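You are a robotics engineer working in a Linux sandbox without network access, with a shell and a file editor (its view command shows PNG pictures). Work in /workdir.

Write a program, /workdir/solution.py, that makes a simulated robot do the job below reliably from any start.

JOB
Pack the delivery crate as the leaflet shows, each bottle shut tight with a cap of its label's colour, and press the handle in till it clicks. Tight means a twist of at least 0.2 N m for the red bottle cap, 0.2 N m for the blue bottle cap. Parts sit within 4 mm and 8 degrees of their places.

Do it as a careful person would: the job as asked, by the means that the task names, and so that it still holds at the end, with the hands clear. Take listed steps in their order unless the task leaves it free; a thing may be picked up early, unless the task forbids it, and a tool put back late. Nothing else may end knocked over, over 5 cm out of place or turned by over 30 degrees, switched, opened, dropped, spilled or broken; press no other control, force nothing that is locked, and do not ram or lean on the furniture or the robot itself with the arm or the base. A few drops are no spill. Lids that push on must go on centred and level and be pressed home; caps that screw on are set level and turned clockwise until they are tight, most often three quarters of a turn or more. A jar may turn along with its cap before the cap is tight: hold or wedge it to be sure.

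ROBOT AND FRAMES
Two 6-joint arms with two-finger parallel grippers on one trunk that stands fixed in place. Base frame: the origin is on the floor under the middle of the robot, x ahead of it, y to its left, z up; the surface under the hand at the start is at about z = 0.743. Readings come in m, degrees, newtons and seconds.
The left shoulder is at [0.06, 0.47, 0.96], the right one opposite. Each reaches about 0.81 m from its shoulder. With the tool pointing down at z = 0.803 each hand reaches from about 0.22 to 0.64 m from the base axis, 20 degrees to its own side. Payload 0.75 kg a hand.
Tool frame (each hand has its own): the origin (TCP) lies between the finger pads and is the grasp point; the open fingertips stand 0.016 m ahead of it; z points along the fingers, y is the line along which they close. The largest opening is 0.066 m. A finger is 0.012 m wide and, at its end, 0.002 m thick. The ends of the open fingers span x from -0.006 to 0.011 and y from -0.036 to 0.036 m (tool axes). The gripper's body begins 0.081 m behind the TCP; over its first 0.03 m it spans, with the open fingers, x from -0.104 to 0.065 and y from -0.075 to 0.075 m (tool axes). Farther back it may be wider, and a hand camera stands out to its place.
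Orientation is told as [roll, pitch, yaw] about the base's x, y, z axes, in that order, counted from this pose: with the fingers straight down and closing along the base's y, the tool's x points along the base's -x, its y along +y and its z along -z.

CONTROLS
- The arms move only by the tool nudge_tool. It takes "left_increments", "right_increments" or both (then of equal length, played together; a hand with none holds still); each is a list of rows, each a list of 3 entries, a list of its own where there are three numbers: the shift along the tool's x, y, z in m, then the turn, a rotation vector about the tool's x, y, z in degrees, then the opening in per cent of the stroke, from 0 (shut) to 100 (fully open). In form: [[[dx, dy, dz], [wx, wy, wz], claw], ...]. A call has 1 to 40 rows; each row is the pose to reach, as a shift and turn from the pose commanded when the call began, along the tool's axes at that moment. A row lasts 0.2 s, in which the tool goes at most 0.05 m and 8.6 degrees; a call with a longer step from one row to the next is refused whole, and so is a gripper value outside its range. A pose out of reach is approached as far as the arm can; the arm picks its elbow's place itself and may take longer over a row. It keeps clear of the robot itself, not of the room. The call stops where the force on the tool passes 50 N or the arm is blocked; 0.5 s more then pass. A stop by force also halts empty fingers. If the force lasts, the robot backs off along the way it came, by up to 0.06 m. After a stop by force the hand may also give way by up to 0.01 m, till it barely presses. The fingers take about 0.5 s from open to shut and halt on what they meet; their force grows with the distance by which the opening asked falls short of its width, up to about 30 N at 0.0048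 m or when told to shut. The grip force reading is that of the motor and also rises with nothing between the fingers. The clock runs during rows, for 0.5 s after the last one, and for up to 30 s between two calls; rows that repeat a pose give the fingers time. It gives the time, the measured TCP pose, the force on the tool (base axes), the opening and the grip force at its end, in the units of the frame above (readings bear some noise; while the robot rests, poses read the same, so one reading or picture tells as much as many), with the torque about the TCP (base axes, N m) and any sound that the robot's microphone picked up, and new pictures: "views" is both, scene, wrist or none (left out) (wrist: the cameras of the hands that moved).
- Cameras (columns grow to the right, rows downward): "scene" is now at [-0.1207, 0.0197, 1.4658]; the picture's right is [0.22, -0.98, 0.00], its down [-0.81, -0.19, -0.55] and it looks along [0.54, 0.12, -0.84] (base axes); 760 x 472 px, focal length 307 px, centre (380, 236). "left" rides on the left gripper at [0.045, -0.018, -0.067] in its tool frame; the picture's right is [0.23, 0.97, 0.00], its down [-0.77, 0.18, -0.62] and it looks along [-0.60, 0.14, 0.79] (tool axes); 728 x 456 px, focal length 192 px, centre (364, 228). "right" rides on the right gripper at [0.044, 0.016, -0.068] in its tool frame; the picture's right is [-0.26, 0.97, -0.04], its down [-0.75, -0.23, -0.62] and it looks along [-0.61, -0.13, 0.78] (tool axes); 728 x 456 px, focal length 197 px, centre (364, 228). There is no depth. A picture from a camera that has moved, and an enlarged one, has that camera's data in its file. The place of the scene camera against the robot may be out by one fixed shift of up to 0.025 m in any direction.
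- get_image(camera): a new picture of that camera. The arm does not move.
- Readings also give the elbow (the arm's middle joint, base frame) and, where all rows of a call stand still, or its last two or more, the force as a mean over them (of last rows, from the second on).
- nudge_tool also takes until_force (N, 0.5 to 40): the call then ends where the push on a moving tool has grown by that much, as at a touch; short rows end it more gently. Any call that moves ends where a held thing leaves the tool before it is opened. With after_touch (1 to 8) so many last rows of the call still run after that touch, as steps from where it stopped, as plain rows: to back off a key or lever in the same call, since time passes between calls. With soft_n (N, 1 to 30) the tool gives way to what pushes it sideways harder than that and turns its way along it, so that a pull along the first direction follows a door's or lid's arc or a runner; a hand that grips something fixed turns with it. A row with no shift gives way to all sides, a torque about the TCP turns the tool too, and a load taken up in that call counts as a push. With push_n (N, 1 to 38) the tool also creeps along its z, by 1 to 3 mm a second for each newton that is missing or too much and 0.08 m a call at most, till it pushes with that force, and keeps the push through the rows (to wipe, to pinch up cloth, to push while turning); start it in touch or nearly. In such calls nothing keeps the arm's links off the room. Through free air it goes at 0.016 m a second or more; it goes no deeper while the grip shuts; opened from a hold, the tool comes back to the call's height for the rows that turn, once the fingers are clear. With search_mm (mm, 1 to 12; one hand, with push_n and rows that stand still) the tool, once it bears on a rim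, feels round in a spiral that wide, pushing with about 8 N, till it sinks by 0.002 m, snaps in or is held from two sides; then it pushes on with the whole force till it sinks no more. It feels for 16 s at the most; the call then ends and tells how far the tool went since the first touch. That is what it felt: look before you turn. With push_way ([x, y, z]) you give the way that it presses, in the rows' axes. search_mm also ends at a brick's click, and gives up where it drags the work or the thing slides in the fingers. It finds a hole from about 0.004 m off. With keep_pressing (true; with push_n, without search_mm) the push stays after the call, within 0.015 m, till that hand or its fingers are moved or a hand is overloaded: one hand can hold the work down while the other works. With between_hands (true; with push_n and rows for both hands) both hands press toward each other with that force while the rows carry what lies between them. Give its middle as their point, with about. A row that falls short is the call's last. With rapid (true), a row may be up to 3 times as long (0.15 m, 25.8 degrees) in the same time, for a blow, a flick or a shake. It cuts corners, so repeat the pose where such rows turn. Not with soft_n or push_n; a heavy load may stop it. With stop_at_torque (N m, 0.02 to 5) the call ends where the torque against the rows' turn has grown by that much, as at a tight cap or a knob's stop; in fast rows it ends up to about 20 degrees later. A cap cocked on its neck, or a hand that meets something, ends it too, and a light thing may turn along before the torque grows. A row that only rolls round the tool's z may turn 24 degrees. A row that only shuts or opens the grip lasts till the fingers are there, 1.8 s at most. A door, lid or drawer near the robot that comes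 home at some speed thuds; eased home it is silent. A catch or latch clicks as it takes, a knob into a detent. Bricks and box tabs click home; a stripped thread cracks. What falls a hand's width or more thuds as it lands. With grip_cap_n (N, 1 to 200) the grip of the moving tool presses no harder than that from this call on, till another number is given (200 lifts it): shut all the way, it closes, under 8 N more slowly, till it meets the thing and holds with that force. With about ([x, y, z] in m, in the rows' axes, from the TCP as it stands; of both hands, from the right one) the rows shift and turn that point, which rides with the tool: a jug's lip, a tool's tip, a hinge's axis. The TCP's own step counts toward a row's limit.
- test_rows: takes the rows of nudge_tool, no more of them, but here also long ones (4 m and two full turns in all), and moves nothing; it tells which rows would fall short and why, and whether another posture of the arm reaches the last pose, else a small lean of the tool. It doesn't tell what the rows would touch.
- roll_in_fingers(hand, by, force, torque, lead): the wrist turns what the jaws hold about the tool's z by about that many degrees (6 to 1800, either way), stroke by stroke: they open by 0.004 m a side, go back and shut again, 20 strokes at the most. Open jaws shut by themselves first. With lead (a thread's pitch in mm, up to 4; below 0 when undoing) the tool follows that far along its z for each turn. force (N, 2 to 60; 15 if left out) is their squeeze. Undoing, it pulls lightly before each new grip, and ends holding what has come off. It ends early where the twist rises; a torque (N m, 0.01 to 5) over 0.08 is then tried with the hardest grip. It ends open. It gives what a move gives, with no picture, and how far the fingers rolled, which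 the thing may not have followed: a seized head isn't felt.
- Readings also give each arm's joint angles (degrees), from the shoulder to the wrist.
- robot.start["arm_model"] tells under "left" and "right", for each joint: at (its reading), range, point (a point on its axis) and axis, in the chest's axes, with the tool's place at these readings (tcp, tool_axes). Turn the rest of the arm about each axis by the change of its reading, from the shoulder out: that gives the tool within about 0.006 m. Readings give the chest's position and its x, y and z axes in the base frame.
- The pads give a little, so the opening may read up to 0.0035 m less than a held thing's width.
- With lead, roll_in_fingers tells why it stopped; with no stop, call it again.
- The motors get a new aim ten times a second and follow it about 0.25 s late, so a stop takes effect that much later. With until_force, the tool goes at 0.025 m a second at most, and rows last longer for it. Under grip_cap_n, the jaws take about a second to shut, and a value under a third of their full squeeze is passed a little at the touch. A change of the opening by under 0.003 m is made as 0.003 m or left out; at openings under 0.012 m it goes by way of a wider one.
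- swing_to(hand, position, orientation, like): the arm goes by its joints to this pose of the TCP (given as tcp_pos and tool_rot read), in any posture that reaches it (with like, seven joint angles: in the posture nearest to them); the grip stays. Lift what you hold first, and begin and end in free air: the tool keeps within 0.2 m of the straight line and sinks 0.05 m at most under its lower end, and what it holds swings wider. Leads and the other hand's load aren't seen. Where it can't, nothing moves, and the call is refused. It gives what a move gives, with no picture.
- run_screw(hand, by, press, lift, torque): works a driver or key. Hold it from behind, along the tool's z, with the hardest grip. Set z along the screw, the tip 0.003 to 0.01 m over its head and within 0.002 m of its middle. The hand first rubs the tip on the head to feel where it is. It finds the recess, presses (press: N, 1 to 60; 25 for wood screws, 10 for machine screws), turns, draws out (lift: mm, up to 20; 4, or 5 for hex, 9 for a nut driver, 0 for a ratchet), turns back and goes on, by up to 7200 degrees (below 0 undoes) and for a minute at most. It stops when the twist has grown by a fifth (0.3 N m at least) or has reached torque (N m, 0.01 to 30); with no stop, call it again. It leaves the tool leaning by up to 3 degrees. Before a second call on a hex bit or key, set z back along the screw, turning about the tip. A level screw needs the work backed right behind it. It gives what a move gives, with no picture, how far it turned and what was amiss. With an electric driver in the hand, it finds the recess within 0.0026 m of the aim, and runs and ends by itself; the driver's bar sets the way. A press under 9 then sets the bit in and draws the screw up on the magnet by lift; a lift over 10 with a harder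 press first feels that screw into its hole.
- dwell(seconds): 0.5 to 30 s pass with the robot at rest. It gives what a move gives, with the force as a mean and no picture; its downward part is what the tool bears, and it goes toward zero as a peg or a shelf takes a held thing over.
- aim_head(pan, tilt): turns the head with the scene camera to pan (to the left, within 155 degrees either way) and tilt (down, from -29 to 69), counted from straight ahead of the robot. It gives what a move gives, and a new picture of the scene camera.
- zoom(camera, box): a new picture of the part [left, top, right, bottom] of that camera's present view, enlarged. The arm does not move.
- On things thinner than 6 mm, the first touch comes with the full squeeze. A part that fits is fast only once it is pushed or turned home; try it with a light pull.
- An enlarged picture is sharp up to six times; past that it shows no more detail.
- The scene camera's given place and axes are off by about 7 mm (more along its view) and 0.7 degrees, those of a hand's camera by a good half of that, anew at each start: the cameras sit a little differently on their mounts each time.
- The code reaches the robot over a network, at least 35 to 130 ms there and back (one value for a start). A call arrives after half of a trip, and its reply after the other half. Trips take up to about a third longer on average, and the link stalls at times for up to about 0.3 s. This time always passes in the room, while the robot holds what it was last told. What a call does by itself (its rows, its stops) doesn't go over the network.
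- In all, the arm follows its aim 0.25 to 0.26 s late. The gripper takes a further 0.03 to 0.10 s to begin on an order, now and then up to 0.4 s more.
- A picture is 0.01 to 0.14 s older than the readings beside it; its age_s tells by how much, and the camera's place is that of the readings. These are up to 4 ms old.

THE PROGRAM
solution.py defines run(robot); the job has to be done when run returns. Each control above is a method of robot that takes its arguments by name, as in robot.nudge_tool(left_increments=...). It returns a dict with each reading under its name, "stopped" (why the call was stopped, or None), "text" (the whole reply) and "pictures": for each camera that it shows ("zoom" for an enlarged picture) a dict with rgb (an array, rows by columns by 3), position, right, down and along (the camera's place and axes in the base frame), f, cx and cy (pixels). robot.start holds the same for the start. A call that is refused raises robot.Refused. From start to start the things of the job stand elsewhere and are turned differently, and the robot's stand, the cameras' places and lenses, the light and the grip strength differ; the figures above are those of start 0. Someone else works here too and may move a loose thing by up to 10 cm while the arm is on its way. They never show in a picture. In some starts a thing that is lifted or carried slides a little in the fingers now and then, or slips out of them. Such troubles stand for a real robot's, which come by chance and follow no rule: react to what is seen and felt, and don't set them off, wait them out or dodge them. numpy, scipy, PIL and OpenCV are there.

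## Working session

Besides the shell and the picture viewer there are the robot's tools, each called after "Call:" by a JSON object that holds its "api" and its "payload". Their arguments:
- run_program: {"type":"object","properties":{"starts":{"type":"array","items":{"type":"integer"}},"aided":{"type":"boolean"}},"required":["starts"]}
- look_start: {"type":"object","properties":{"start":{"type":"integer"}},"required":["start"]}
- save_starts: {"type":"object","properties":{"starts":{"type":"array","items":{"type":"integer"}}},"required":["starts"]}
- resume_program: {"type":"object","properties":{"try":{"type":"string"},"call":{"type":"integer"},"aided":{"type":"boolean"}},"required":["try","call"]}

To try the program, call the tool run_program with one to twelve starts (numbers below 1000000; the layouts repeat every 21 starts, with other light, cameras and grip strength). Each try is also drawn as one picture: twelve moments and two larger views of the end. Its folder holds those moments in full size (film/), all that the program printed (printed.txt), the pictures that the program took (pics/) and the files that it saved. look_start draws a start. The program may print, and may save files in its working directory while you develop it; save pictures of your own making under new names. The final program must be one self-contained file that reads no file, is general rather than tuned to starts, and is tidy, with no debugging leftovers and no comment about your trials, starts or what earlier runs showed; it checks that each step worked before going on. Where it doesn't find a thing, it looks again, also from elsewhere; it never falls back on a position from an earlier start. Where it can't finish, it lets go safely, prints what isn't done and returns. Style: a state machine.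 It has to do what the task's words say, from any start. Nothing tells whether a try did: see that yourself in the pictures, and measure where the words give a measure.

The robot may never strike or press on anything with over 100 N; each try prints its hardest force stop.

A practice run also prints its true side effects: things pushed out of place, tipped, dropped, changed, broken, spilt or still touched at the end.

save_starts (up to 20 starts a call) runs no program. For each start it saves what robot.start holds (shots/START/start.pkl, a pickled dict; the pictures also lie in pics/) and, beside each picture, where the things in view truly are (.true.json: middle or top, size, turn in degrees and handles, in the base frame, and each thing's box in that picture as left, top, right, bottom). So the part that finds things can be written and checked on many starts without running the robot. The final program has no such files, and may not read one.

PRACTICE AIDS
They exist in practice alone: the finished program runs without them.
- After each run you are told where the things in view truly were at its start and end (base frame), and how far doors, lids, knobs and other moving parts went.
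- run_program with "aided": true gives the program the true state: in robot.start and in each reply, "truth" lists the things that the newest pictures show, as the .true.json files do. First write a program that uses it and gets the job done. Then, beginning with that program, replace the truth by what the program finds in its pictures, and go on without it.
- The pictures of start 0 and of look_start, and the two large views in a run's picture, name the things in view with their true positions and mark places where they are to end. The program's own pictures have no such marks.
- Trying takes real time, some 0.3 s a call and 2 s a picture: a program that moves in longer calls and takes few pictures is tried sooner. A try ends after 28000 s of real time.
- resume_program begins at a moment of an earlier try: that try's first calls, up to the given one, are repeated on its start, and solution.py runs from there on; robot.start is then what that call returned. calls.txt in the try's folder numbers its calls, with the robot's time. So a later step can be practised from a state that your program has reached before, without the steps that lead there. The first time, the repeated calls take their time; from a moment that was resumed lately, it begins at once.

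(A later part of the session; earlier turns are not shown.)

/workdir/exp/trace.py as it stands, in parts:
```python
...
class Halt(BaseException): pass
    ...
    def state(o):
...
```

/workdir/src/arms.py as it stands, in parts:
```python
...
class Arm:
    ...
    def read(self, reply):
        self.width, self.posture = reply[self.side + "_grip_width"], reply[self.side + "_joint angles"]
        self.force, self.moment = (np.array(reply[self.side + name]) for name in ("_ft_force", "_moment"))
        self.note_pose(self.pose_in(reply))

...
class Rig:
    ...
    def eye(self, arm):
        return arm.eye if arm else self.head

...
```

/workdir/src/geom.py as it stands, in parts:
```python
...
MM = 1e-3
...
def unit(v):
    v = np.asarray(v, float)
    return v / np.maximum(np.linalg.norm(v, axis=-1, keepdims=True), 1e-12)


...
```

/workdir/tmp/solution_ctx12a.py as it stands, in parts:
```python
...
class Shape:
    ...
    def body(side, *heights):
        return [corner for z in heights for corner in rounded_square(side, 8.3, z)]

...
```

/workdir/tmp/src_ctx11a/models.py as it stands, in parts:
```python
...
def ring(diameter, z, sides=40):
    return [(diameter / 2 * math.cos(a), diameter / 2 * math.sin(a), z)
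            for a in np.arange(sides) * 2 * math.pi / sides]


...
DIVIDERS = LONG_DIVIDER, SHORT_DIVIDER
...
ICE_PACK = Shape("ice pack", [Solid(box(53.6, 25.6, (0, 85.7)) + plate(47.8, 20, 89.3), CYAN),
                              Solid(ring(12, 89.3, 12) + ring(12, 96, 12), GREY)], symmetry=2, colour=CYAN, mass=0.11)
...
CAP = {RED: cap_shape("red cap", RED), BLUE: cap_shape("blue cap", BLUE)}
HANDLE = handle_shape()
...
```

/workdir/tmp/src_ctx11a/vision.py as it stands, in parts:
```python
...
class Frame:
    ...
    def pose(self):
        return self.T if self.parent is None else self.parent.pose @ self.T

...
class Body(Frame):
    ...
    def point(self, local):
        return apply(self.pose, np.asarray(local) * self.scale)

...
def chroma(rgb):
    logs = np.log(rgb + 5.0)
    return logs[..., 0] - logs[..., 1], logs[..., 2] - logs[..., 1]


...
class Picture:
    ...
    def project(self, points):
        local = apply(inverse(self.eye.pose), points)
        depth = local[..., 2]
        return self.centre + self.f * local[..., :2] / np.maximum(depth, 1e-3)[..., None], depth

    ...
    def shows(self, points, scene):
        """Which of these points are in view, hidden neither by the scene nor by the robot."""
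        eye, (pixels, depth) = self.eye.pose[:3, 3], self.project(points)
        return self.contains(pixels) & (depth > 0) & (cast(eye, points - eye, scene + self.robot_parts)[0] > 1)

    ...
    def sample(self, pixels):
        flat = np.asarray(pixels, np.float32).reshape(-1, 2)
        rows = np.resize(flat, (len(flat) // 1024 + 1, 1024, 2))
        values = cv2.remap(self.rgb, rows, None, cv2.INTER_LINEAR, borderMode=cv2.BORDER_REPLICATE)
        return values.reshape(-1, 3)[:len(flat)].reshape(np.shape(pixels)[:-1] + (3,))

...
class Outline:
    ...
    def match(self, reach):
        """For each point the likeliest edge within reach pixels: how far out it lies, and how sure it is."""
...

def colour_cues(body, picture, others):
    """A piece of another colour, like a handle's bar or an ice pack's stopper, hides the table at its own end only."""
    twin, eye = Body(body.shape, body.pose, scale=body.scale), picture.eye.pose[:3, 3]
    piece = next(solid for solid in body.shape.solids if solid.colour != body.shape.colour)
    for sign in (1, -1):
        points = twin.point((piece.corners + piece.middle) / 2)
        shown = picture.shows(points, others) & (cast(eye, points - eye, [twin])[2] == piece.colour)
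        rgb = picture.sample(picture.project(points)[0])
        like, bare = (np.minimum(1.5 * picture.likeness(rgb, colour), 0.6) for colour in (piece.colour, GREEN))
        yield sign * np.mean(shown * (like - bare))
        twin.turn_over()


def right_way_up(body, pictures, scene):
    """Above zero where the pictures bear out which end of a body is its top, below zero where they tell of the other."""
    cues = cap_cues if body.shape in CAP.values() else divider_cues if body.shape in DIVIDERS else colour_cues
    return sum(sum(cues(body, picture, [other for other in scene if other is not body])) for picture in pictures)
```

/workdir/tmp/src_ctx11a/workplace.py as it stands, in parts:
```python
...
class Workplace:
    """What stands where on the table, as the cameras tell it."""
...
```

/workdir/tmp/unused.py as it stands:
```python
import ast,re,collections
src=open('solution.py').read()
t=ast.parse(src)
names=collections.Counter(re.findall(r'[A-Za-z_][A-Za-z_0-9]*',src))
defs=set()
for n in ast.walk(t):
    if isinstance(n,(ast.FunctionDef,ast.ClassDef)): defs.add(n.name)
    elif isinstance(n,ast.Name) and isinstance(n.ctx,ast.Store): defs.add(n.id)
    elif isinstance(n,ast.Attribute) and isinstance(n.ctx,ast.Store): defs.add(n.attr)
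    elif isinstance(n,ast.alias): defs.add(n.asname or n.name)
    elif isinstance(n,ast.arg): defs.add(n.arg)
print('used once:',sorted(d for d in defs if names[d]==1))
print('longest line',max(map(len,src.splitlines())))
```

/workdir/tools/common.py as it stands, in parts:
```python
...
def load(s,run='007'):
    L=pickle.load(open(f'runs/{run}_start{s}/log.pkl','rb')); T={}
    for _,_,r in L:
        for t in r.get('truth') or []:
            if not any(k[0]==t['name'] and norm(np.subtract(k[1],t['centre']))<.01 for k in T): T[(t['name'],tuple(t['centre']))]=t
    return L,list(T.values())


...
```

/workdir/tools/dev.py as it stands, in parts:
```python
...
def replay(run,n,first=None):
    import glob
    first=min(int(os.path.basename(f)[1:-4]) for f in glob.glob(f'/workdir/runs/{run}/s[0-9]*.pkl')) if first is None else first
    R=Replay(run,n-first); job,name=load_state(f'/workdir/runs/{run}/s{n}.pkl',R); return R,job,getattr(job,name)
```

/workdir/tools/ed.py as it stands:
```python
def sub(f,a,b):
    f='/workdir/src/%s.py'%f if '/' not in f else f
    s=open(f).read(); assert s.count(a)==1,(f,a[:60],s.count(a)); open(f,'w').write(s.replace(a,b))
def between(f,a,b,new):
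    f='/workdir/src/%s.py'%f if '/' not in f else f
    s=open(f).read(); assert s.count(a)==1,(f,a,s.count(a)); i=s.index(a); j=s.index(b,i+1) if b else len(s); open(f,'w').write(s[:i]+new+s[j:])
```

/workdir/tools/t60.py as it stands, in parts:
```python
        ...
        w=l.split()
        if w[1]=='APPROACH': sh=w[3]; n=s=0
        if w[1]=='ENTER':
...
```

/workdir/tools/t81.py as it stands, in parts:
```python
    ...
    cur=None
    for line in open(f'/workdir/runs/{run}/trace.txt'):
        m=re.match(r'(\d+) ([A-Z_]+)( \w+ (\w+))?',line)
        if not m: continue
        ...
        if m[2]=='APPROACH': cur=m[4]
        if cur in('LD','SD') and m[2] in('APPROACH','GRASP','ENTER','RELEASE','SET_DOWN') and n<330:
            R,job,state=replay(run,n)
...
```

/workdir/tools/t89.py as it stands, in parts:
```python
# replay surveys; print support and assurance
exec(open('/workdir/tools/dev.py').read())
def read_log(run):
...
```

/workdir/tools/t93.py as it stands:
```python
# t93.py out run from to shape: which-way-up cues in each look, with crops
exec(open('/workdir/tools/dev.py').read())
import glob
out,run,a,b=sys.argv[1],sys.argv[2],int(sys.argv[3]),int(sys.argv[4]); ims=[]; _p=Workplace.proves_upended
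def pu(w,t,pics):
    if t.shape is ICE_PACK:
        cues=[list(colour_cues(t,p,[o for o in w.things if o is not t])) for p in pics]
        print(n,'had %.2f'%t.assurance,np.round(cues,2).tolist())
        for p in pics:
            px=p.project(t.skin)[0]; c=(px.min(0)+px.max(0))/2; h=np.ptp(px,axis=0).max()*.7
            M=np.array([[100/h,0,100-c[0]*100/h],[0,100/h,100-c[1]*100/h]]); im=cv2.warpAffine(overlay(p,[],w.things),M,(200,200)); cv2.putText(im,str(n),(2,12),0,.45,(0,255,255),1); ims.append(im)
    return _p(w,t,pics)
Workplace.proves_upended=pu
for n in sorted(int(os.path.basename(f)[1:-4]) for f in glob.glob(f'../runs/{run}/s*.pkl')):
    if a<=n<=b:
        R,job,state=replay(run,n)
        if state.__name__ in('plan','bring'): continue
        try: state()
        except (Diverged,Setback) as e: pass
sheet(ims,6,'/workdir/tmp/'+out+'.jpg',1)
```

View /workdir/tmp/r1.jpg

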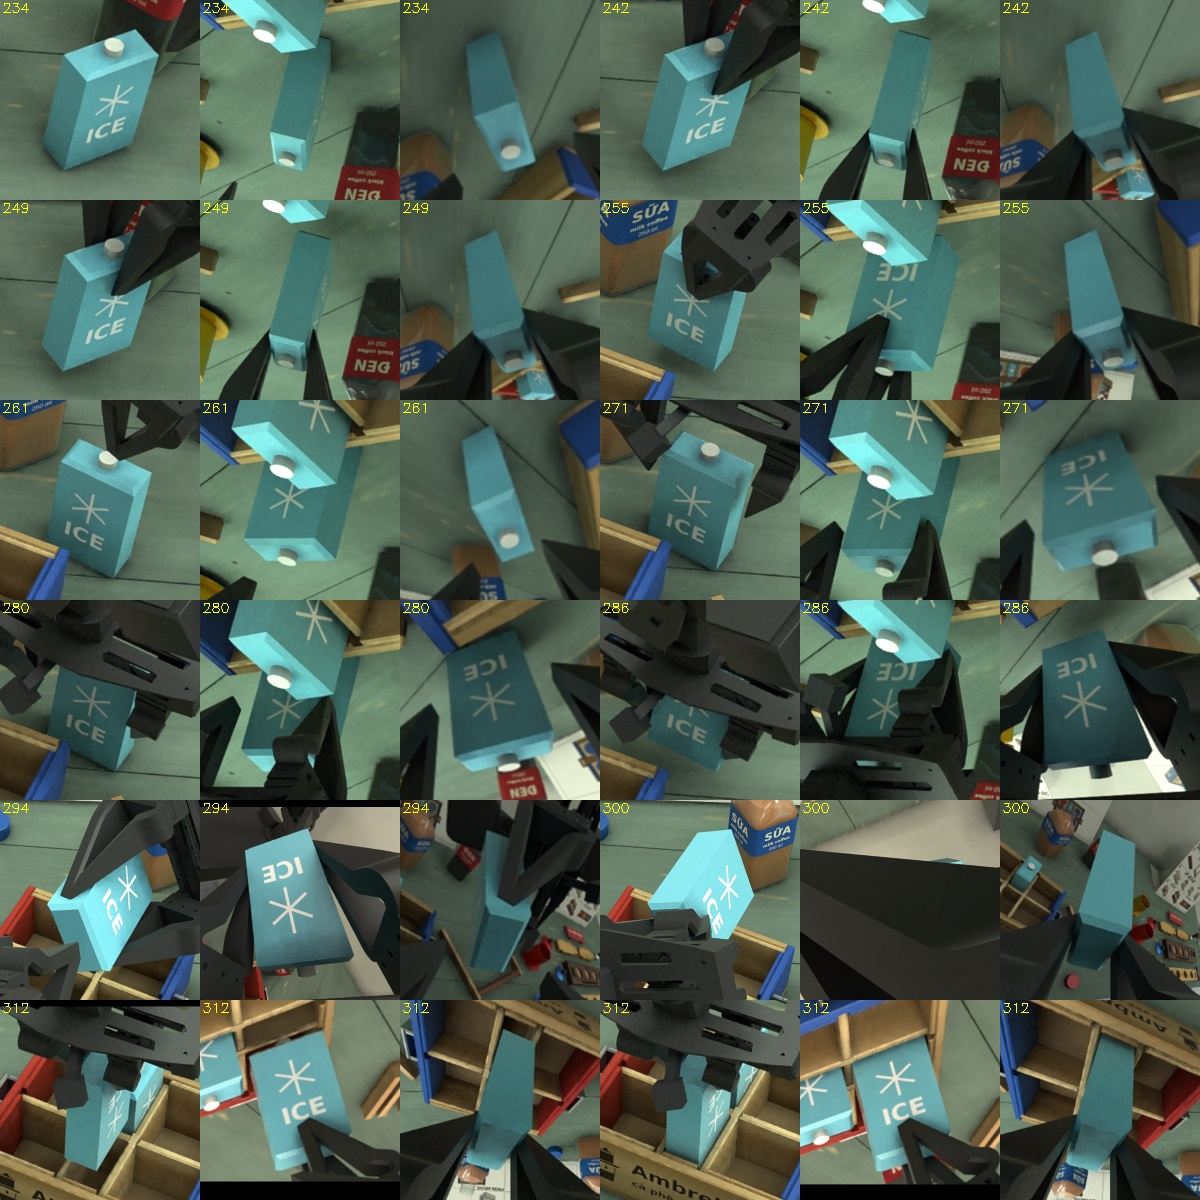

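```bash
cd /workdir; sed -n 548,560p src/vision.py; grep -n "^def ring" -A3 src/models.py; grep -n "^def chroma" -A4 src/vision.py; sed -n 160,185p src/workplace.py; cd tools; cat t89.py; cat > t94.py <<'E'
# raw stopper contrast (and all present cues) in every look of recorded runs -> tmp/icecue_<run>.pkl
exec(open('/workdir/tools/dev.py').read())
import re
def raw(pack,p,others):
    for sign,z in ((1,89.3),(-1,0)):
        pts=pack.point(MM*np.vstack([np.add(ring(6,z,6),(x,0,0)) for x in (0,-18,18)]))
        sight=p.eye.pose[:3,3]-pts[0]; facing=sign*unit(sight)@pack.pose[:3,2]; sh=p.shows(pts,others).reshape(3,-1).all(1)
        if facing>.1 and sh[0]:
            c=np.median(chroma(p.sample(p.project(pts)[0]))[0].reshape(3,-1),axis=1)
            yield sign,facing,2*np.ptp(p.project(pts[:6])[0],axis=0).max(),sh[1],sh[2],*c
class Stop(BaseException): pass
def pu(w,t,pics):
    o=[x for x in w.things if x is not t]
    if t.shape in (HANDLE,ICE_PACK,*DIVIDERS,*CAP.values()):
        rows.append((n,name,t.shape.name,t.assurance,[float(right_way_up(t,[p],w.things)) for p in pics],[(k,)+r for k,p in enumerate(pics) for r in raw(t,p,o)] if t.shape is ICE_PACK else []))
    return _p(w,t,pics)
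_p=Workplace.proves_upended; Workplace.proves_upended=pu; read_log0=read_log
for run in sys.argv[1:]:
    rows=[]; L=read_log0(run); read_log=lambda r:L; cur=None
    for line in open(f'/workdir/runs/{run}/trace.txt'):
        m=re.match(r'(\d+) ([A-Z_]+)( \w+ (\w+))?',line)
        if not m: continue
        n,name=int(m[1]),m[2]
        if name=='APPROACH': cur=m[4]
        if name=='SURVEY' or name in('APPROACH','GRASP','ENTER','SET_DOWN','RELEASE') and cur not in('RB','BB'):
            try: R,job,state=replay(run,n); state()
            except (Diverged,Setback,FileNotFoundError) as e: pass
    pickle.dump(rows,open(f'/workdir/tmp/icecue_{run}.pkl','wb')); print(run,len(rows),flush=True)
E
export OMP_NUM_THREADS=1; (timeout 2400 python3 t94.py $(cd ../runs; ls -d 064*) > ../tmp/t94a.txt 2>&1 &) ; (timeout 2400 python3 t94.py $(cd ../runs; ls -d 053*) > ../tmp/t94b.txt 2>&1 &); sleep 420; cat ../tmp/t94a.txt ../tmp/t94b.txt | tail -20
```

```text
    return pose(places[0], turns[0]) @ pose(-shape.middle * scale)


def cap_cues(cap, picture, others):
    """A cap's top is evenly lit; its hollow has a shade."""
    eye = picture.eye.pose[:3, 3]
    for z, sign in ((cap.shape.high[2], 1), (0, -1)):
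        points = cap.point([np.multiply(ring(diameter, 0), MM) + Z * z for diameter in (31.5, 24)])
        if sign * unit(eye - cap.middle) @ cap.pose[:3, 2] > 0.3 and picture.shows(points[0], others).mean() > 0.8:
            rim, inside = rings = picture.sample(picture.project(points)[0])
            shade = np.median(rim.max(-1)) / (np.percentile(inside.max(-1), 30) + 1)
            yield sign * np.sign(1.18 - shade) * picture.likeness(rings, cap.shape.colour).mean() ** 6

74:def ring(diameter, z, sides=40):
75-    return [(diameter / 2 * math.cos(a), diameter / 2 * math.sin(a), z)
76-            for a in np.arange(sides) * 2 * math.pi / sides]
77-
91:def chroma(rgb):
92-    logs = np.log(rgb + 5.0)
93-    return logs[..., 0] - logs[..., 1], logs[..., 2] - logs[..., 1]
94-
95-
                trials += [tried(T @ upright(0, 0, 0, turn), rest is not None) for turn in (0, math.pi / 4)[:1 + (shape.symmetry == 4)]]
            for k in range(8 * bool(trials)):
                trials.sort(key=lambda trial: -trial[0])
                if 0.35 < trials[0][0] < 0.68:
                    body, step = trials[k % 2][1], self.random.normal(size=6) * loose(7 * MM, 8 * DEG)
                    trials.append(tried(nudged(pose(body.middle), step) @ shifted(body.pose, -body.middle), False))
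            found = sorted(found + trials, key=lambda trial: -trial[0])
            if found[0][0] > max(least, 0.62):
                break
        self.things += filter(None, found[0][1:])

    def settle(self, body, pictures, flat=True):
        """Fit a body that was just found, whichever end up suits the pictures better. Gives how likely it is to lie so."""
        spread, trials = sliding(4 * MM, 6 * DEG, 2 * MM) if flat else loose(4 * MM, 6 * DEG), []
        for _ in range(2):
            seek(body, spread * loose(1.7, 1), pictures, [body], self.things, 600, body.middle)
            fit(pictures, [body], [Unknown(body, spread, body.middle)], self.things, (4, 3, 2, 1), 200)
            share, length = support(body, pictures, self.things)
            trials.append((share * length / (length + 15), right_way_up(body, pictures, self.things), body.T))
            body.turn_over()
        share, _, body.T = max(trials, key=lambda trial: trial[abs(trials[0][0] - trials[1][0]) < 0.1])
        height, core = body.skin[:, 2].min() - self.table.T[2, 3], body.point(body.shape.core)
        gap = min(min(body.gap(thing), 3 * thing.distance(core).min()) for thing in self.things)
        afloat, buried = min(gap, height if flat else gap) > 5 * MM, self.above_ground(body.middle[None])[0] < 0
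        return share - 0.05 * (not flat) - 0.15 * (afloat or buried) + 20 * min(0, height + 3 * MM, gap + 4 * MM)

# replay surveys; print support and assurance
exec(open('/workdir/tools/dev.py').read())
def read_log(run):
    f=open(f'/workdir/runs/{run}/log.pkl','rb'); return [pickle.load(f) for _ in range(58)]
_p=Workplace.proves_upended; OUT=[]
def pu(w,t,p):
    r=_p(w,t,p); s=support(t,p,w.things)[0]
    if t.shape not in (CRATE,STAND,*BOTTLE.values()) and (r or t.assurance<1.5) or s<.7: OUT.append('%s%s %.1f s%.2f'%(short(t),' FLIP'*int(r),t.assurance,s))
    return r
Workplace.proves_upended=pu
for run in sys.argv[1:]:
    R=Replay(run); job=Job(R); OUT.clear()
    try: job.survey()
    except BaseException as e: print(run,'fails',repr(e)); continue
    print(run,[s.name for s in job.place.missing()],' | '.join(OUT),flush=True)
064_start4218 64
064_start5257 55
064_start6310 58
053_start5251 54
053_start5254 55
```

```bash
sleep 560; cd /workdir; cat tmp/t94a.txt tmp/t94b.txt
```

```text
064_start4218 64
064_start5257 55
064_start6310 58
064_start6317 64
064_start7350 52
064_start7360 58
064_start7363 50
053_start5251 54
053_start5254 55
053_start5256 54
053_start5257 55
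053_start5261 58
053_start5262 62
```

```bash
cd /workdir; for i in $(seq 50); do pgrep -f t94.py >/dev/null || break; sleep 10; done; cat > tools/t95.py <<'E'
import pickle,glob,numpy as np,collections
np.set_printoptions(suppress=True,linewidth=200,precision=2)
A=[];tag=[]; S=collections.defaultdict(list)
for f in sorted(glob.glob('/workdir/tmp/icecue_*.pkl')):
    run=f[-8:-4]
    for n,name,shape,had,cues,raw in pickle.load(open(f,'rb')):
        wrong=run=='6317' and n>=249 and shape=='ice pack'
        if not wrong: S[shape].append((had+sum(cues),sum(cues),run,n,name,np.round(cues,1).tolist() if len(cues)<4 else ''))
        for k,sign,facing,px,s1,s2,c0,c1,c2 in raw:
            A.append((sign*(-1 if wrong else 1),facing,px,s1,s2,c0,c1,c2)); tag.append((run,n,name,k))
for shape,v in S.items():
    s=np.array([x[1] for x in v]); print(shape,len(v),'look sums pct',np.percentile(s,[0,1,5,25,50]),'lowest totals',[(round(x[0],1),)+x[2:5] for x in sorted(v)[:4]])
    print('    worst looks',[x[2:] for x in sorted(v,key=lambda x:x[1])[:3]])
A=np.array(A,float); ok=(A[:,3]+A[:,4])>0
con=A[:,5]-np.minimum(np.where(A[:,3]>0,A[:,6],9),np.where(A[:,4]>0,A[:,7],9))
for lo,hi in((.1,.25),(.25,.35),(.35,.6),(.6,1.1)):
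  for plo,phi in((0,5),(5,9),(9,999)):
    for sign in(1,-1):
        m=ok&(A[:,0]==sign)&(A[:,1]>lo)&(A[:,1]<=hi)&(A[:,2]>plo)&(A[:,2]<=phi)
        if m.any(): print('facing',lo,'px',plo,'top' if sign>0 else 'BARE',m.sum(),np.percentile(con[m],[0,2,10,50,90,100]))
for i in np.flatnonzero(ok&(A[:,1]>.3)&(A[:,2]>5)&(A[:,0]*(con-.15)<0)): print(tag[i],A[i])
E
python3 tools/t95.py | cut -c1-260 | head -80
```

```text
handle 99 look sums pct [-3.4  -0.04  0.22  1.24  1.78] lowest totals [(-3.4, '5266', 0, 'SURVEY'), (np.float32(4.5), '5266', 949, 'APPROACH'), (5.5, '5262', 0, 'SURVEY'), (5.7, '7363', 0, 'SURVEY')]
    worst looks [('5266', 0, 'SURVEY', ''), ('5262', 986, 'GRASP', [0.0, 0.3, -0.3]), ('5266', 982, 'ENTER', [0.1, 0.0, 0.1])]
ice pack 188 look sums pct [-0.61 -0.19  0.17  0.55  1.01] lowest totals [(np.float32(-0.9), '6317', 242, 'GRASP'), (np.float32(-0.3), '6317', 234, 'APPROACH'), (0.2, '6317', 0, 'SURVEY'), (0.4, '5266', 0, 'SURVEY')]
    worst looks [('6317', 242, 'GRASP', [0.0, -0.6, -0.1]), ('6317', 234, 'APPROACH', [-0.0, -0.6, 0.1]), ('7366', 279, 'APPROACH', [0.0, -0.5, 0.3])]
red cap 153 look sums pct [0.   0.   0.71 0.97 1.  ] lowest totals [(0.9, '7360', 0, 'SURVEY'), (1.1, '7360', 0, 'SURVEY'), (np.float32(1.1), '7360', 1010, 'APPROACH'), (np.float32(1.2), '7360', 1018, 'GRASP')]
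    worst looks [('7360', 567, 'ENTER', [0.0, 0.0, 0.0]), ('7360', 567, 'ENTER', [0.0, 0.0, 0.0]), ('7360', 1018, 'GRASP', [0.0, 0.0, 0.0])]
blue cap 163 look sums pct [0.   0.29 0.62 0.99 1.  ] lowest totals [(1.9, '5261', 805, 'APPROACH'), (np.float32(2.9), '5261', 811, 'GRASP'), (4.0, '5266', 0, 'SURVEY'), (4.0, '5256', 0, 'SURVEY')]
    worst looks [('5262', 775, 'GRASP', [0.0, 0.0, 0.0]), ('7366', 680, 'ENTER', [0.0, 0.0, 0.3]), ('5254', 751, 'ENTER', [0.0, 0.0, 0.3])]
long divider 90 look sums pct [0.   0.   1.18 2.42 3.88] lowest totals [(1.6, '7363', 0, 'SURVEY'), (3.6, '5254', 0, 'SURVEY'), (3.9, '7366', 0, 'SURVEY'), (4.2, '6317', 0, 'SURVEY')]
    worst looks [('5257', 63, 'GRASP', [0.0, 0.0, 0.0]), ('5266', 63, 'GRASP', [0.0, 0.0, 0.0]), ('5257', 63, 'GRASP', [0.0, 0.0, 0.0])]
short divider 176 look sums pct [0.   0.   0.   1.14 1.95] lowest totals [(1.9, '5261', 0, 'SURVEY'), (3.0, '5263', 0, 'SURVEY'), (3.1, '5257', 0, 'SURVEY'), (3.3, '5257', 0, 'SURVEY')]
    worst looks [('5254', 109, 'GRASP', [0.0, 0.0, 0.0]), ('5254', 165, 'GRASP', [0.0, 0.0, 0.0]), ('5256', 107, 'GRASP', [0.0, 0.0, 0.0])]
facing 0.1 px 9 top 11 [0.08 0.09 0.09 0.14 0.2  0.24]
facing 0.25 px 0 top 1 [0.18 0.18 0.18 0.18 0.18 0.18]
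facing 0.25 px 9 top 29 [0.17 0.18 0.19 0.32 0.43 0.54]
facing 0.25 px 9 BARE 7 [-0.09 -0.09 -0.09 -0.01  0.06  0.09]
facing 0.35 px 0 top 17 [0.14 0.16 0.19 0.24 0.27 0.34]
facing 0.35 px 5 top 44 [0.2  0.2  0.22 0.27 0.35 0.39]
facing 0.35 px 9 top 97 [0.13 0.16 0.27 0.32 0.4  0.46]
facing 0.35 px 9 BARE 21 [-0.01 -0.01 -0.    0.01  0.04  0.05]
facing 0.6 px 0 top 1 [0.32 0.32 0.32 0.32 0.32 0.32]
facing 0.6 px 5 top 39 [0.23 0.25 0.26 0.34 0.4  0.44]
facing 0.6 px 9 top 208 [0.28 0.32 0.36 0.42 0.51 0.59]
facing 0.6 px 9 BARE 24 [-0.04 -0.04 -0.03  0.02  0.09  0.11]
('6317', 196, 'GRASP', 2) [ 1.    0.48 25.1   1.    1.   -0.2  -0.26 -0.33]
('6317', 280, 'APPROACH', 2) [ 1.    0.36 18.41  1.    1.   -0.33 -0.46 -0.46]
```

```bash
cd /workdir && if ! grep -q stopper_cues src/vision.py; then PYTHONPATH=tools python3 - <<'E'
from ed import *
sub('vision','''def colour_cues(body, picture, others):
    """A piece of another colour, like a handle's bar or an ice pack's stopper, hides the table at its own end only."""
''','''def stopper_cues(pack, picture, others):
    """An ice pack's white stopper is redder than the face around it; the face at its other end is of one colour."""
    for z, sign in ((89.3, 1), (0, -1)):
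        points = pack.point(MM * np.vstack([np.add(ring(6, z, 6), X * x) for x in (0, -18, 18)]))
        shown = picture.shows(points, others).reshape(3, -1).all(1)
        if shown[0] and shown[1:].any() and sign * unit(picture.eye.pose[:3, 3] - points[0]) @ pack.pose[:3, 2] > 0.35:
            redness = np.median(chroma(picture.sample(picture.project(points)[0]))[0].reshape(3, -1), axis=1)[shown]
            yield sign * np.clip((redness[0] - redness[1:].min()) / 0.15 - 1, -1, 1)


def colour_cues(body, picture, others):
    """A piece of another colour, like a handle's bar, hides the table at its own end only."""
''')
sub('vision','''    cues = cap_cues if body.shape in CAP.values() else divider_cues if body.shape in DIVIDERS else colour_cues
''','''    special = {ICE_PACK: stopper_cues, **dict.fromkeys(CAP.values(), cap_cues), **dict.fromkeys(DIVIDERS, divider_cues)}
    cues = special.get(body.shape, colour_cues)
''')
E
fi
awk '$1>=752 && $1<=790' runs/064_start5257/trace.txt | cut -c1-150; awk '$1>=214 && $1<=262' runs/064_start4218/trace.txt | grep -v move | cut -c1-150; ls runs/031*/drop.pkl tmp/drop*.pkl 2>/dev/null | wc -l; cat tools/t47.py | cut -c1-260
cd tools; export OMP_NUM_THREADS=1; sed -i 's/colour_cues(t,p/stopper_cues(t,p/; s/np.round(cues,2).tolist()/[[round(float(v),1) for v in c] for c in cues]/' t93.py; (timeout 400 python3 t93.py r2 064_start6317 234 420 > ../tmp/t93a.txt 2>&1 &); timeout 400 python3 t93.py r3 064_start4218 216 300; sleep 20; uniq ../tmp/t93a.txt | head -50
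```

```text
758 fit 0.94 ok BC[1.1 -0.5 -2.0 0 0 0] 
758 GRASP
760 shut 33.3
765 fit 0.90 ok BC[-0.9 0.2 1.4 1.2 0.1 0.2] 
765 BRING
766 move off [-0.5 -0.8 26.8 0 0.3 0.2] F [1 1 2] w 32.8
766 ENTER
770 fit 0.96 ok BC[-5.5 1.4 -3.3 -5.1 -15.6 -0.6] C[-0.3 -1.6 0] off [-6.2 -0.7 23.4 -5.1 -15.2 -0.4]
770 !! SETBACK the blue cap cannot be put there as it lies in the fingers
770 RECOVER
771 shut 32.8
775 fit 0.99 ok off [-6.6 -0.1 24.0 -5.7 -14.7 -0.4]
775 BRING
776 move off [-0.3 3.3 16.4 0.3 0.3 0.5] F [-1 0 0] w 32.8
776 SET_DOWN
780 fit 0.95 ok BC[0.4 0.1 -1.3 -1.0 -0.3 -0.8] off [-0.4 1.5 14.4 -0.7 -0.1 -0.4]
781 move off [0.6 1.2 0 0 0.1 -0.1] F [-3 -2 1] w 32.8
782 move off [-0.6 0.8 -0.5 0 0.2 -0.1] F [0 0 1] w 32.8
782 RELEASE
789 fit 0.95 ok off [-0.7 0.3 0 0 0 0.4]
789 PLAN
215 fit 0.87 ok IP[0.3 -1.1 1.3 -0.7 1.0 -3.1] 
215 BRING
216 !! stopped in row 27 (right hand): the held thing left the tool; the commanded pose is now the measured one
216 !! SETBACK the right arm was stopped: stopped in row 27 (right hand): the held thing left the tool; the commanded pose is now the measured one
216 RECOVER
218 shut 0
222 PLAN
228 !! shifted RC [4.7 -11.8 0]
228 !! shifted BC [4.3 16.8 0]
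228 SEARCH
235 !! found IP [380.0 121.0 744.0] lean 90 
235 PLAN
238 APPROACH right IP cost 11.5 open 60 tilt 60 60 table
244 fit 0.93 
244 GRASP
246 shut 24.8
251 fit 0.92 IP[7.7 5.8 0.8 2.7 1.0 7.6] 
251 BRING
253 SET_DOWN
257 fit 0.94 ok off [1.9 2.9 15.4 0.4 0.2 0.2]
259 RELEASE
16
exec(open('/workdir/tools/dev.py').read()); exec(open('/workdir/tools/dropset.py').read())
ims=[]; ok=0; LOG=[]
_s=Workplace.settle
def settle(w,b,p,flat=True): r=_s(w,b,p,flat); LOG.append(r); return r
Workplace.settle=settle
for s in map(int,sys.argv[2:]):
    job,lost,ov,tiles,views,zooms=dropset(s); w=job.place; views=[w.steadied(v) for v in views]; [w.refit(t,sliding(4*MM,4*DEG),sharpest(tiles+views,t.middle)) for t in w.things if t.shape in (CRATE,STAND)]
    for shape in KIT:
        for _ in range(KIT[shape]-len(w.all_of(shape))):
            t0=time.time(); n=len(w.things); LOG.clear(); w.rummage(shape,tiles+views,.54); c=[t for t in lost if TRUE_SHAPES[t['name']] is shape]; sc=np.array(sorted(LOG)[::-1][:3])
            if len(w.things)==n: print(s,shape.name,'none',sc,'%.0fs'%(time.time()-t0)); continue
            b=w.things[-1]; t=min(c,key=lambda t:norm(t['centre']-b.middle)) if c else dict(centre=b.middle*0,tilt=-1); lean=lean_of(b.pose)/DEG
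            if shape is SHORT_DIVIDER: lean=180-lean
            if norm(b.middle-t['centre'])>4.5*MM or sc[0]<.7 or abs(lean-t['tilt'])>6:
                print(s,'%-13s d %3.0f lean %3.0f/%3d'%(shape.name,norm(b.middle-t['centre'])/MM,lean,t['tilt']),sc,'%.0fs'%(time.time()-t0),flush=True)
                ims+=[crop(sharpest(p,b.middle,1)[0],b,w.things,n=160,h=max(.04,b.radius*1.1)) for p in (tiles,views) if sharpest(p,b.middle,1)]
            else: ok+=1
print('ok',ok)
if ims: sheet(ims,8,'/workdir/tmp/'+sys.argv[1]+'.jpg')
238 had 2.55 [[1.0], [0.9], []]
244 had 4.12 [[1.0], [], []]
253 had 5.56 [[1.0], [1.0], []]
259 had 6.92 [[1.0], [0.9], []]
269 had 8.44 [[], [1.0], [1.0]]
277 had 9.57 [[], [1.0], [1.0]]
285 had 10.68 [[1.0], [], [1.0]]
285 had 12.68 [[1.0], [], [1.0]]
296 had 12.68 [[], [], [1.0]]
```

```bash
cd /workdir && uniq tmp/t93a.txt | head -50; ps aux | grep python | head; md5sum solution.py tmp/solution_ctx12a.py; cat build.sh; wc -l src/*.py; df -h . | tail -1
```

```text
234 had 0.19 [[1.0], [1.0], [1.0]]
242 had -0.28 [[1.0], [1.0], [0.8]]
249 had 0.89 [[-1.0], [0.1], [-0.1]]
255 had 1.93 [[], [-0.9], [-1.0]]
261 had 2.70 [[-1.0], [-0.3], [-1.0]]
271 had 3.31 [[-1.0], [-0.1], [-1.0]]
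280 had 4.06 [[], [], [0.1]]
286 had 4.31 [[], [], []]
294 had 4.42 [[], [], [-1.0]]
300 had 4.09 [[], [], [-0.9]]
312 had 4.09 [[], [], [-0.8]]
312 had 3.34 [[], [], [-0.6]]
323 had 4.14 [[], [], [-0.6]]
333 had 4.13 [[], [], [-0.6]]
341 had 4.13 [[], [], [-0.6]]
349 had 4.13 [[], [], [-0.6]]
357 had 4.12 [[], [], [-0.6]]
365 had 4.12 [[], [], [-0.6]]
373 had 4.12 [[], [], [-0.7]]
381 had 4.11 [[], [], [-0.7]]
387 had 4.11 [[-1.0], [-0.9], [-1.0]]
403 had 4.09 [[], [-0.9], [-0.9]]
413 had 4.07 [[], [-0.9], [-1.0]]
419 had 4.05 [[], [-0.8], [-0.8]]
agent    12493  0.0  0.0   4320  2664 ?        S    06:46   0:00 grep python
82df35f0a860056e8f76bf95ecf6a640  solution.py
82df35f0a860056e8f76bf95ecf6a640  tmp/solution_ctx12a.py
#!/bin/bash
# build.sh            -> final solution.py ; build.sh eN -> dev build with exp/rec.py and exp/eN.py
cd /workdir
cat $(for m in $(cat src/ORDER); do echo src/$m.py; done) > solution.py
if [ -n "$1" ]; then cat exp/rec.py tools/common.py >> solution.py; for e in "$@"; do cat exp/$e.py >> solution.py; done; fi
python3 -m py_compile solution.py && wc -l solution.py
   252 src/arms.py
   163 src/geom.py
   474 src/job.py
   154 src/models.py
   395 src/planner.py
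   601 src/vision.py
   432 src/workplace.py
  2471 total
/dev/vda        252G   30G   52G  37% /
```

```bash
cd /workdir; cat tools/t93.py; cat tools/t47.py
```

```text
# t93.py out run from to shape: which-way-up cues in each look, with crops
exec(open('/workdir/tools/dev.py').read())
import glob
out,run,a,b=sys.argv[1],sys.argv[2],int(sys.argv[3]),int(sys.argv[4]); ims=[]; _p=Workplace.proves_upended
def pu(w,t,pics):
    if t.shape is ICE_PACK:
        cues=[list(stopper_cues(t,p,[o for o in w.things if o is not t])) for p in pics]
        print(n,'had %.2f'%t.assurance,[[round(float(v),1) for v in c] for c in cues])
        for p in pics:
            px=p.project(t.skin)[0]; c=(px.min(0)+px.max(0))/2; h=np.ptp(px,axis=0).max()*.7
            M=np.array([[100/h,0,100-c[0]*100/h],[0,100/h,100-c[1]*100/h]]); im=cv2.warpAffine(overlay(p,[],w.things),M,(200,200)); cv2.putText(im,str(n),(2,12),0,.45,(0,255,255),1); ims.append(im)
    return _p(w,t,pics)
Workplace.proves_upended=pu
for n in sorted(int(os.path.basename(f)[1:-4]) for f in glob.glob(f'../runs/{run}/s*.pkl')):
    if a<=n<=b:
        R,job,state=replay(run,n)
        if state.__name__ in('plan','bring'): continue
        try: state()
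        except (Diverged,Setback) as e: pass
sheet(ims,6,'/workdir/tmp/'+out+'.jpg',1)
exec(open('/workdir/tools/dev.py').read()); exec(open('/workdir/tools/dropset.py').read())
ims=[]; ok=0; LOG=[]
_s=Workplace.settle
def settle(w,b,p,flat=True): r=_s(w,b,p,flat); LOG.append(r); return r
Workplace.settle=settle
for s in map(int,sys.argv[2:]):
    job,lost,ov,tiles,views,zooms=dropset(s); w=job.place; views=[w.steadied(v) for v in views]; [w.refit(t,sliding(4*MM,4*DEG),sharpest(tiles+views,t.middle)) for t in w.things if t.shape in (CRATE,STAND)]
    for shape in KIT:
        for _ in range(KIT[shape]-len(w.all_of(shape))):
            t0=time.time(); n=len(w.things); LOG.clear(); w.rummage(shape,tiles+views,.54); c=[t for t in lost if TRUE_SHAPES[t['name']] is shape]; sc=np.array(sorted(LOG)[::-1][:3])
            if len(w.things)==n: print(s,shape.name,'none',sc,'%.0fs'%(time.time()-t0)); continue
            b=w.things[-1]; t=min(c,key=lambda t:norm(t['centre']-b.middle)) if c else dict(centre=b.middle*0,tilt=-1); lean=lean_of(b.pose)/DEG
            if shape is SHORT_DIVIDER: lean=180-lean
            if norm(b.middle-t['centre'])>4.5*MM or sc[0]<.7 or abs(lean-t['tilt'])>6:
                print(s,'%-13s d %3.0f lean %3.0f/%3d'%(shape.name,norm(b.middle-t['centre'])/MM,lean,t['tilt']),sc,'%.0fs'%(time.time()-t0),flush=True)
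                ims+=[crop(sharpest(p,b.middle,1)[0],b,w.things,n=160,h=max(.04,b.radius*1.1)) for p in (tiles,views) if sharpest(p,b.middle,1)]
            else: ok+=1
print('ok',ok)
if ims: sheet(ims,8,'/workdir/tmp/'+sys.argv[1]+'.jpg')
```

```bash
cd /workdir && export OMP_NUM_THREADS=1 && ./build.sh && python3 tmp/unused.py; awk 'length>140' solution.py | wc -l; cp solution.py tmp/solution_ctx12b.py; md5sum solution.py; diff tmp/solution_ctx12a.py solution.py
```

```text
2471 solution.py
used once: []
longest line 140
0
7860fbecab0041714ef56bad8295c40c  solution.py
129c129
<     """Elbow-up joint angles for one or many tool poses; the arm is stretched where they are out of reach."""
---
>     """Elbow-up joint angles for one or many tool poses; the elbow is at its stop where they are out of reach."""
132c132
<     heading = np.arctan2(y, x)
---
>     bend, heading = np.maximum(bend, JOINT_STOPS[0, 2] - ELBOW_OFFSET), np.arctan2(y, x)
890a891,900
> def stopper_cues(pack, picture, others):
>     """An ice pack's white stopper is redder than the face around it; the face at its other end is of one colour."""
>     for z, sign in ((89.3, 1), (0, -1)):
>         points = pack.point(MM * np.vstack([np.add(ring(6, z, 6), X * x) for x in (0, -18, 18)]))
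>         shown = picture.shows(points, others).reshape(3, -1).all(1)
>         if shown[0] and shown[1:].any() and sign * unit(picture.eye.pose[:3, 3] - points[0]) @ pack.pose[:3, 2] > 0.35:
>             redness = np.median(chroma(picture.sample(picture.project(points)[0]))[0].reshape(3, -1), axis=1)[shown]
>             yield sign * np.clip((redness[0] - redness[1:].min()) / 0.15 - 1, -1, 1)
> 
> 
892c902
<     """A piece of another colour, like a handle's bar or an ice pack's stopper, hides the table at its own end only."""
---
>     """A piece of another colour, like a handle's bar, hides the table at its own end only."""
906c916,917
<     cues = cap_cues if body.shape in CAP.values() else divider_cues if body.shape in DIVIDERS else colour_cues
---
>     special = {ICE_PACK: stopper_cues, **dict.fromkeys(CAP.values(), cap_cues), **dict.fromkeys(DIVIDERS, divider_cues)}
>     cues = special.get(body.shape, colour_cues)
1020,1021c1031,1037
<     def send(self, aims, **options):
<         """Command these poses, a row each. Gives the last reply."""
---
>     def break_off(self, reason):
>         """End a move that did not run as it was sent; what is commanded now is unknown."""
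>         self.commanded = None
>         raise Setback(f"the {self.side} arm was stopped: {reason}")
> 
>     def send(self, aims):
>         """Command these poses, a row each."""
1029,1033c1045,1048
<             reply = self.rig.call("nudge_tool", **{self.side + "_increments": rows}, **options)
<             self.commanded = None if reply["stopped"] else part[-1]
<             if reply["stopped"]:
<                 raise Setback(f"the {self.side} arm was stopped: {reply['stopped']}")
<         return reply
---
>             reply = self.rig.call("nudge_tool", **{self.side + "_increments": rows})
>             if reply["stopped"] or "out of reach" in reply["text"]:
>                 self.break_off(reply["stopped"] or "a row was out of reach")
>             self.commanded = part[-1]
1035c1050
<     def follow(self, path, press=0.0, **options):
---
>     def follow(self, path, press=0.0):
1043c1058,1060
<         return self.send(aims, **options)
---
>         self.send(aims)
>         if norm((self.hand.T - self.tool(path[-1]))[:3, 3]) > 0.03:
>             self.break_off("the hand is far from where it was sent")
1045c1062
<     def glide(self, *poses, speed=0.1, **options):
---
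>     def glide(self, *poses, speed=0.1, press=0.0):
1048c1065
<         return self.follow([self.joints(T) for T in line], **options)
---
>         self.follow([self.joints(T) for T in line], press)
2204d2220
<         self.travel(self.arm, self.arm.joints(self.hand_at(0 if self.carry.onward else self.hover)))
2205a2222
>             self.travel(self.arm, self.arm.joints(self.hand_at(0)))
2207a2225,2226
>         self.check_reach(0, self.depth)
>         self.travel(self.arm, self.arm.joints(self.hand_at(self.hover)))
2218a2238,2241
>     def check_reach(self, *heights):
>         if not all(self.arm.reaches(self.hand_at(height)) for height in heights):
>             raise Setback(f"the {self.arm.load.shape.name} cannot be put there as it lies in the fingers")
> 
2221,2222c2244
<         if not self.arm.reaches(self.hand_at(0)):
<             raise Setback(f"the {self.arm.load.shape.name} cannot be put there as it lies in the fingers")
---
>         self.check_reach(0)
```

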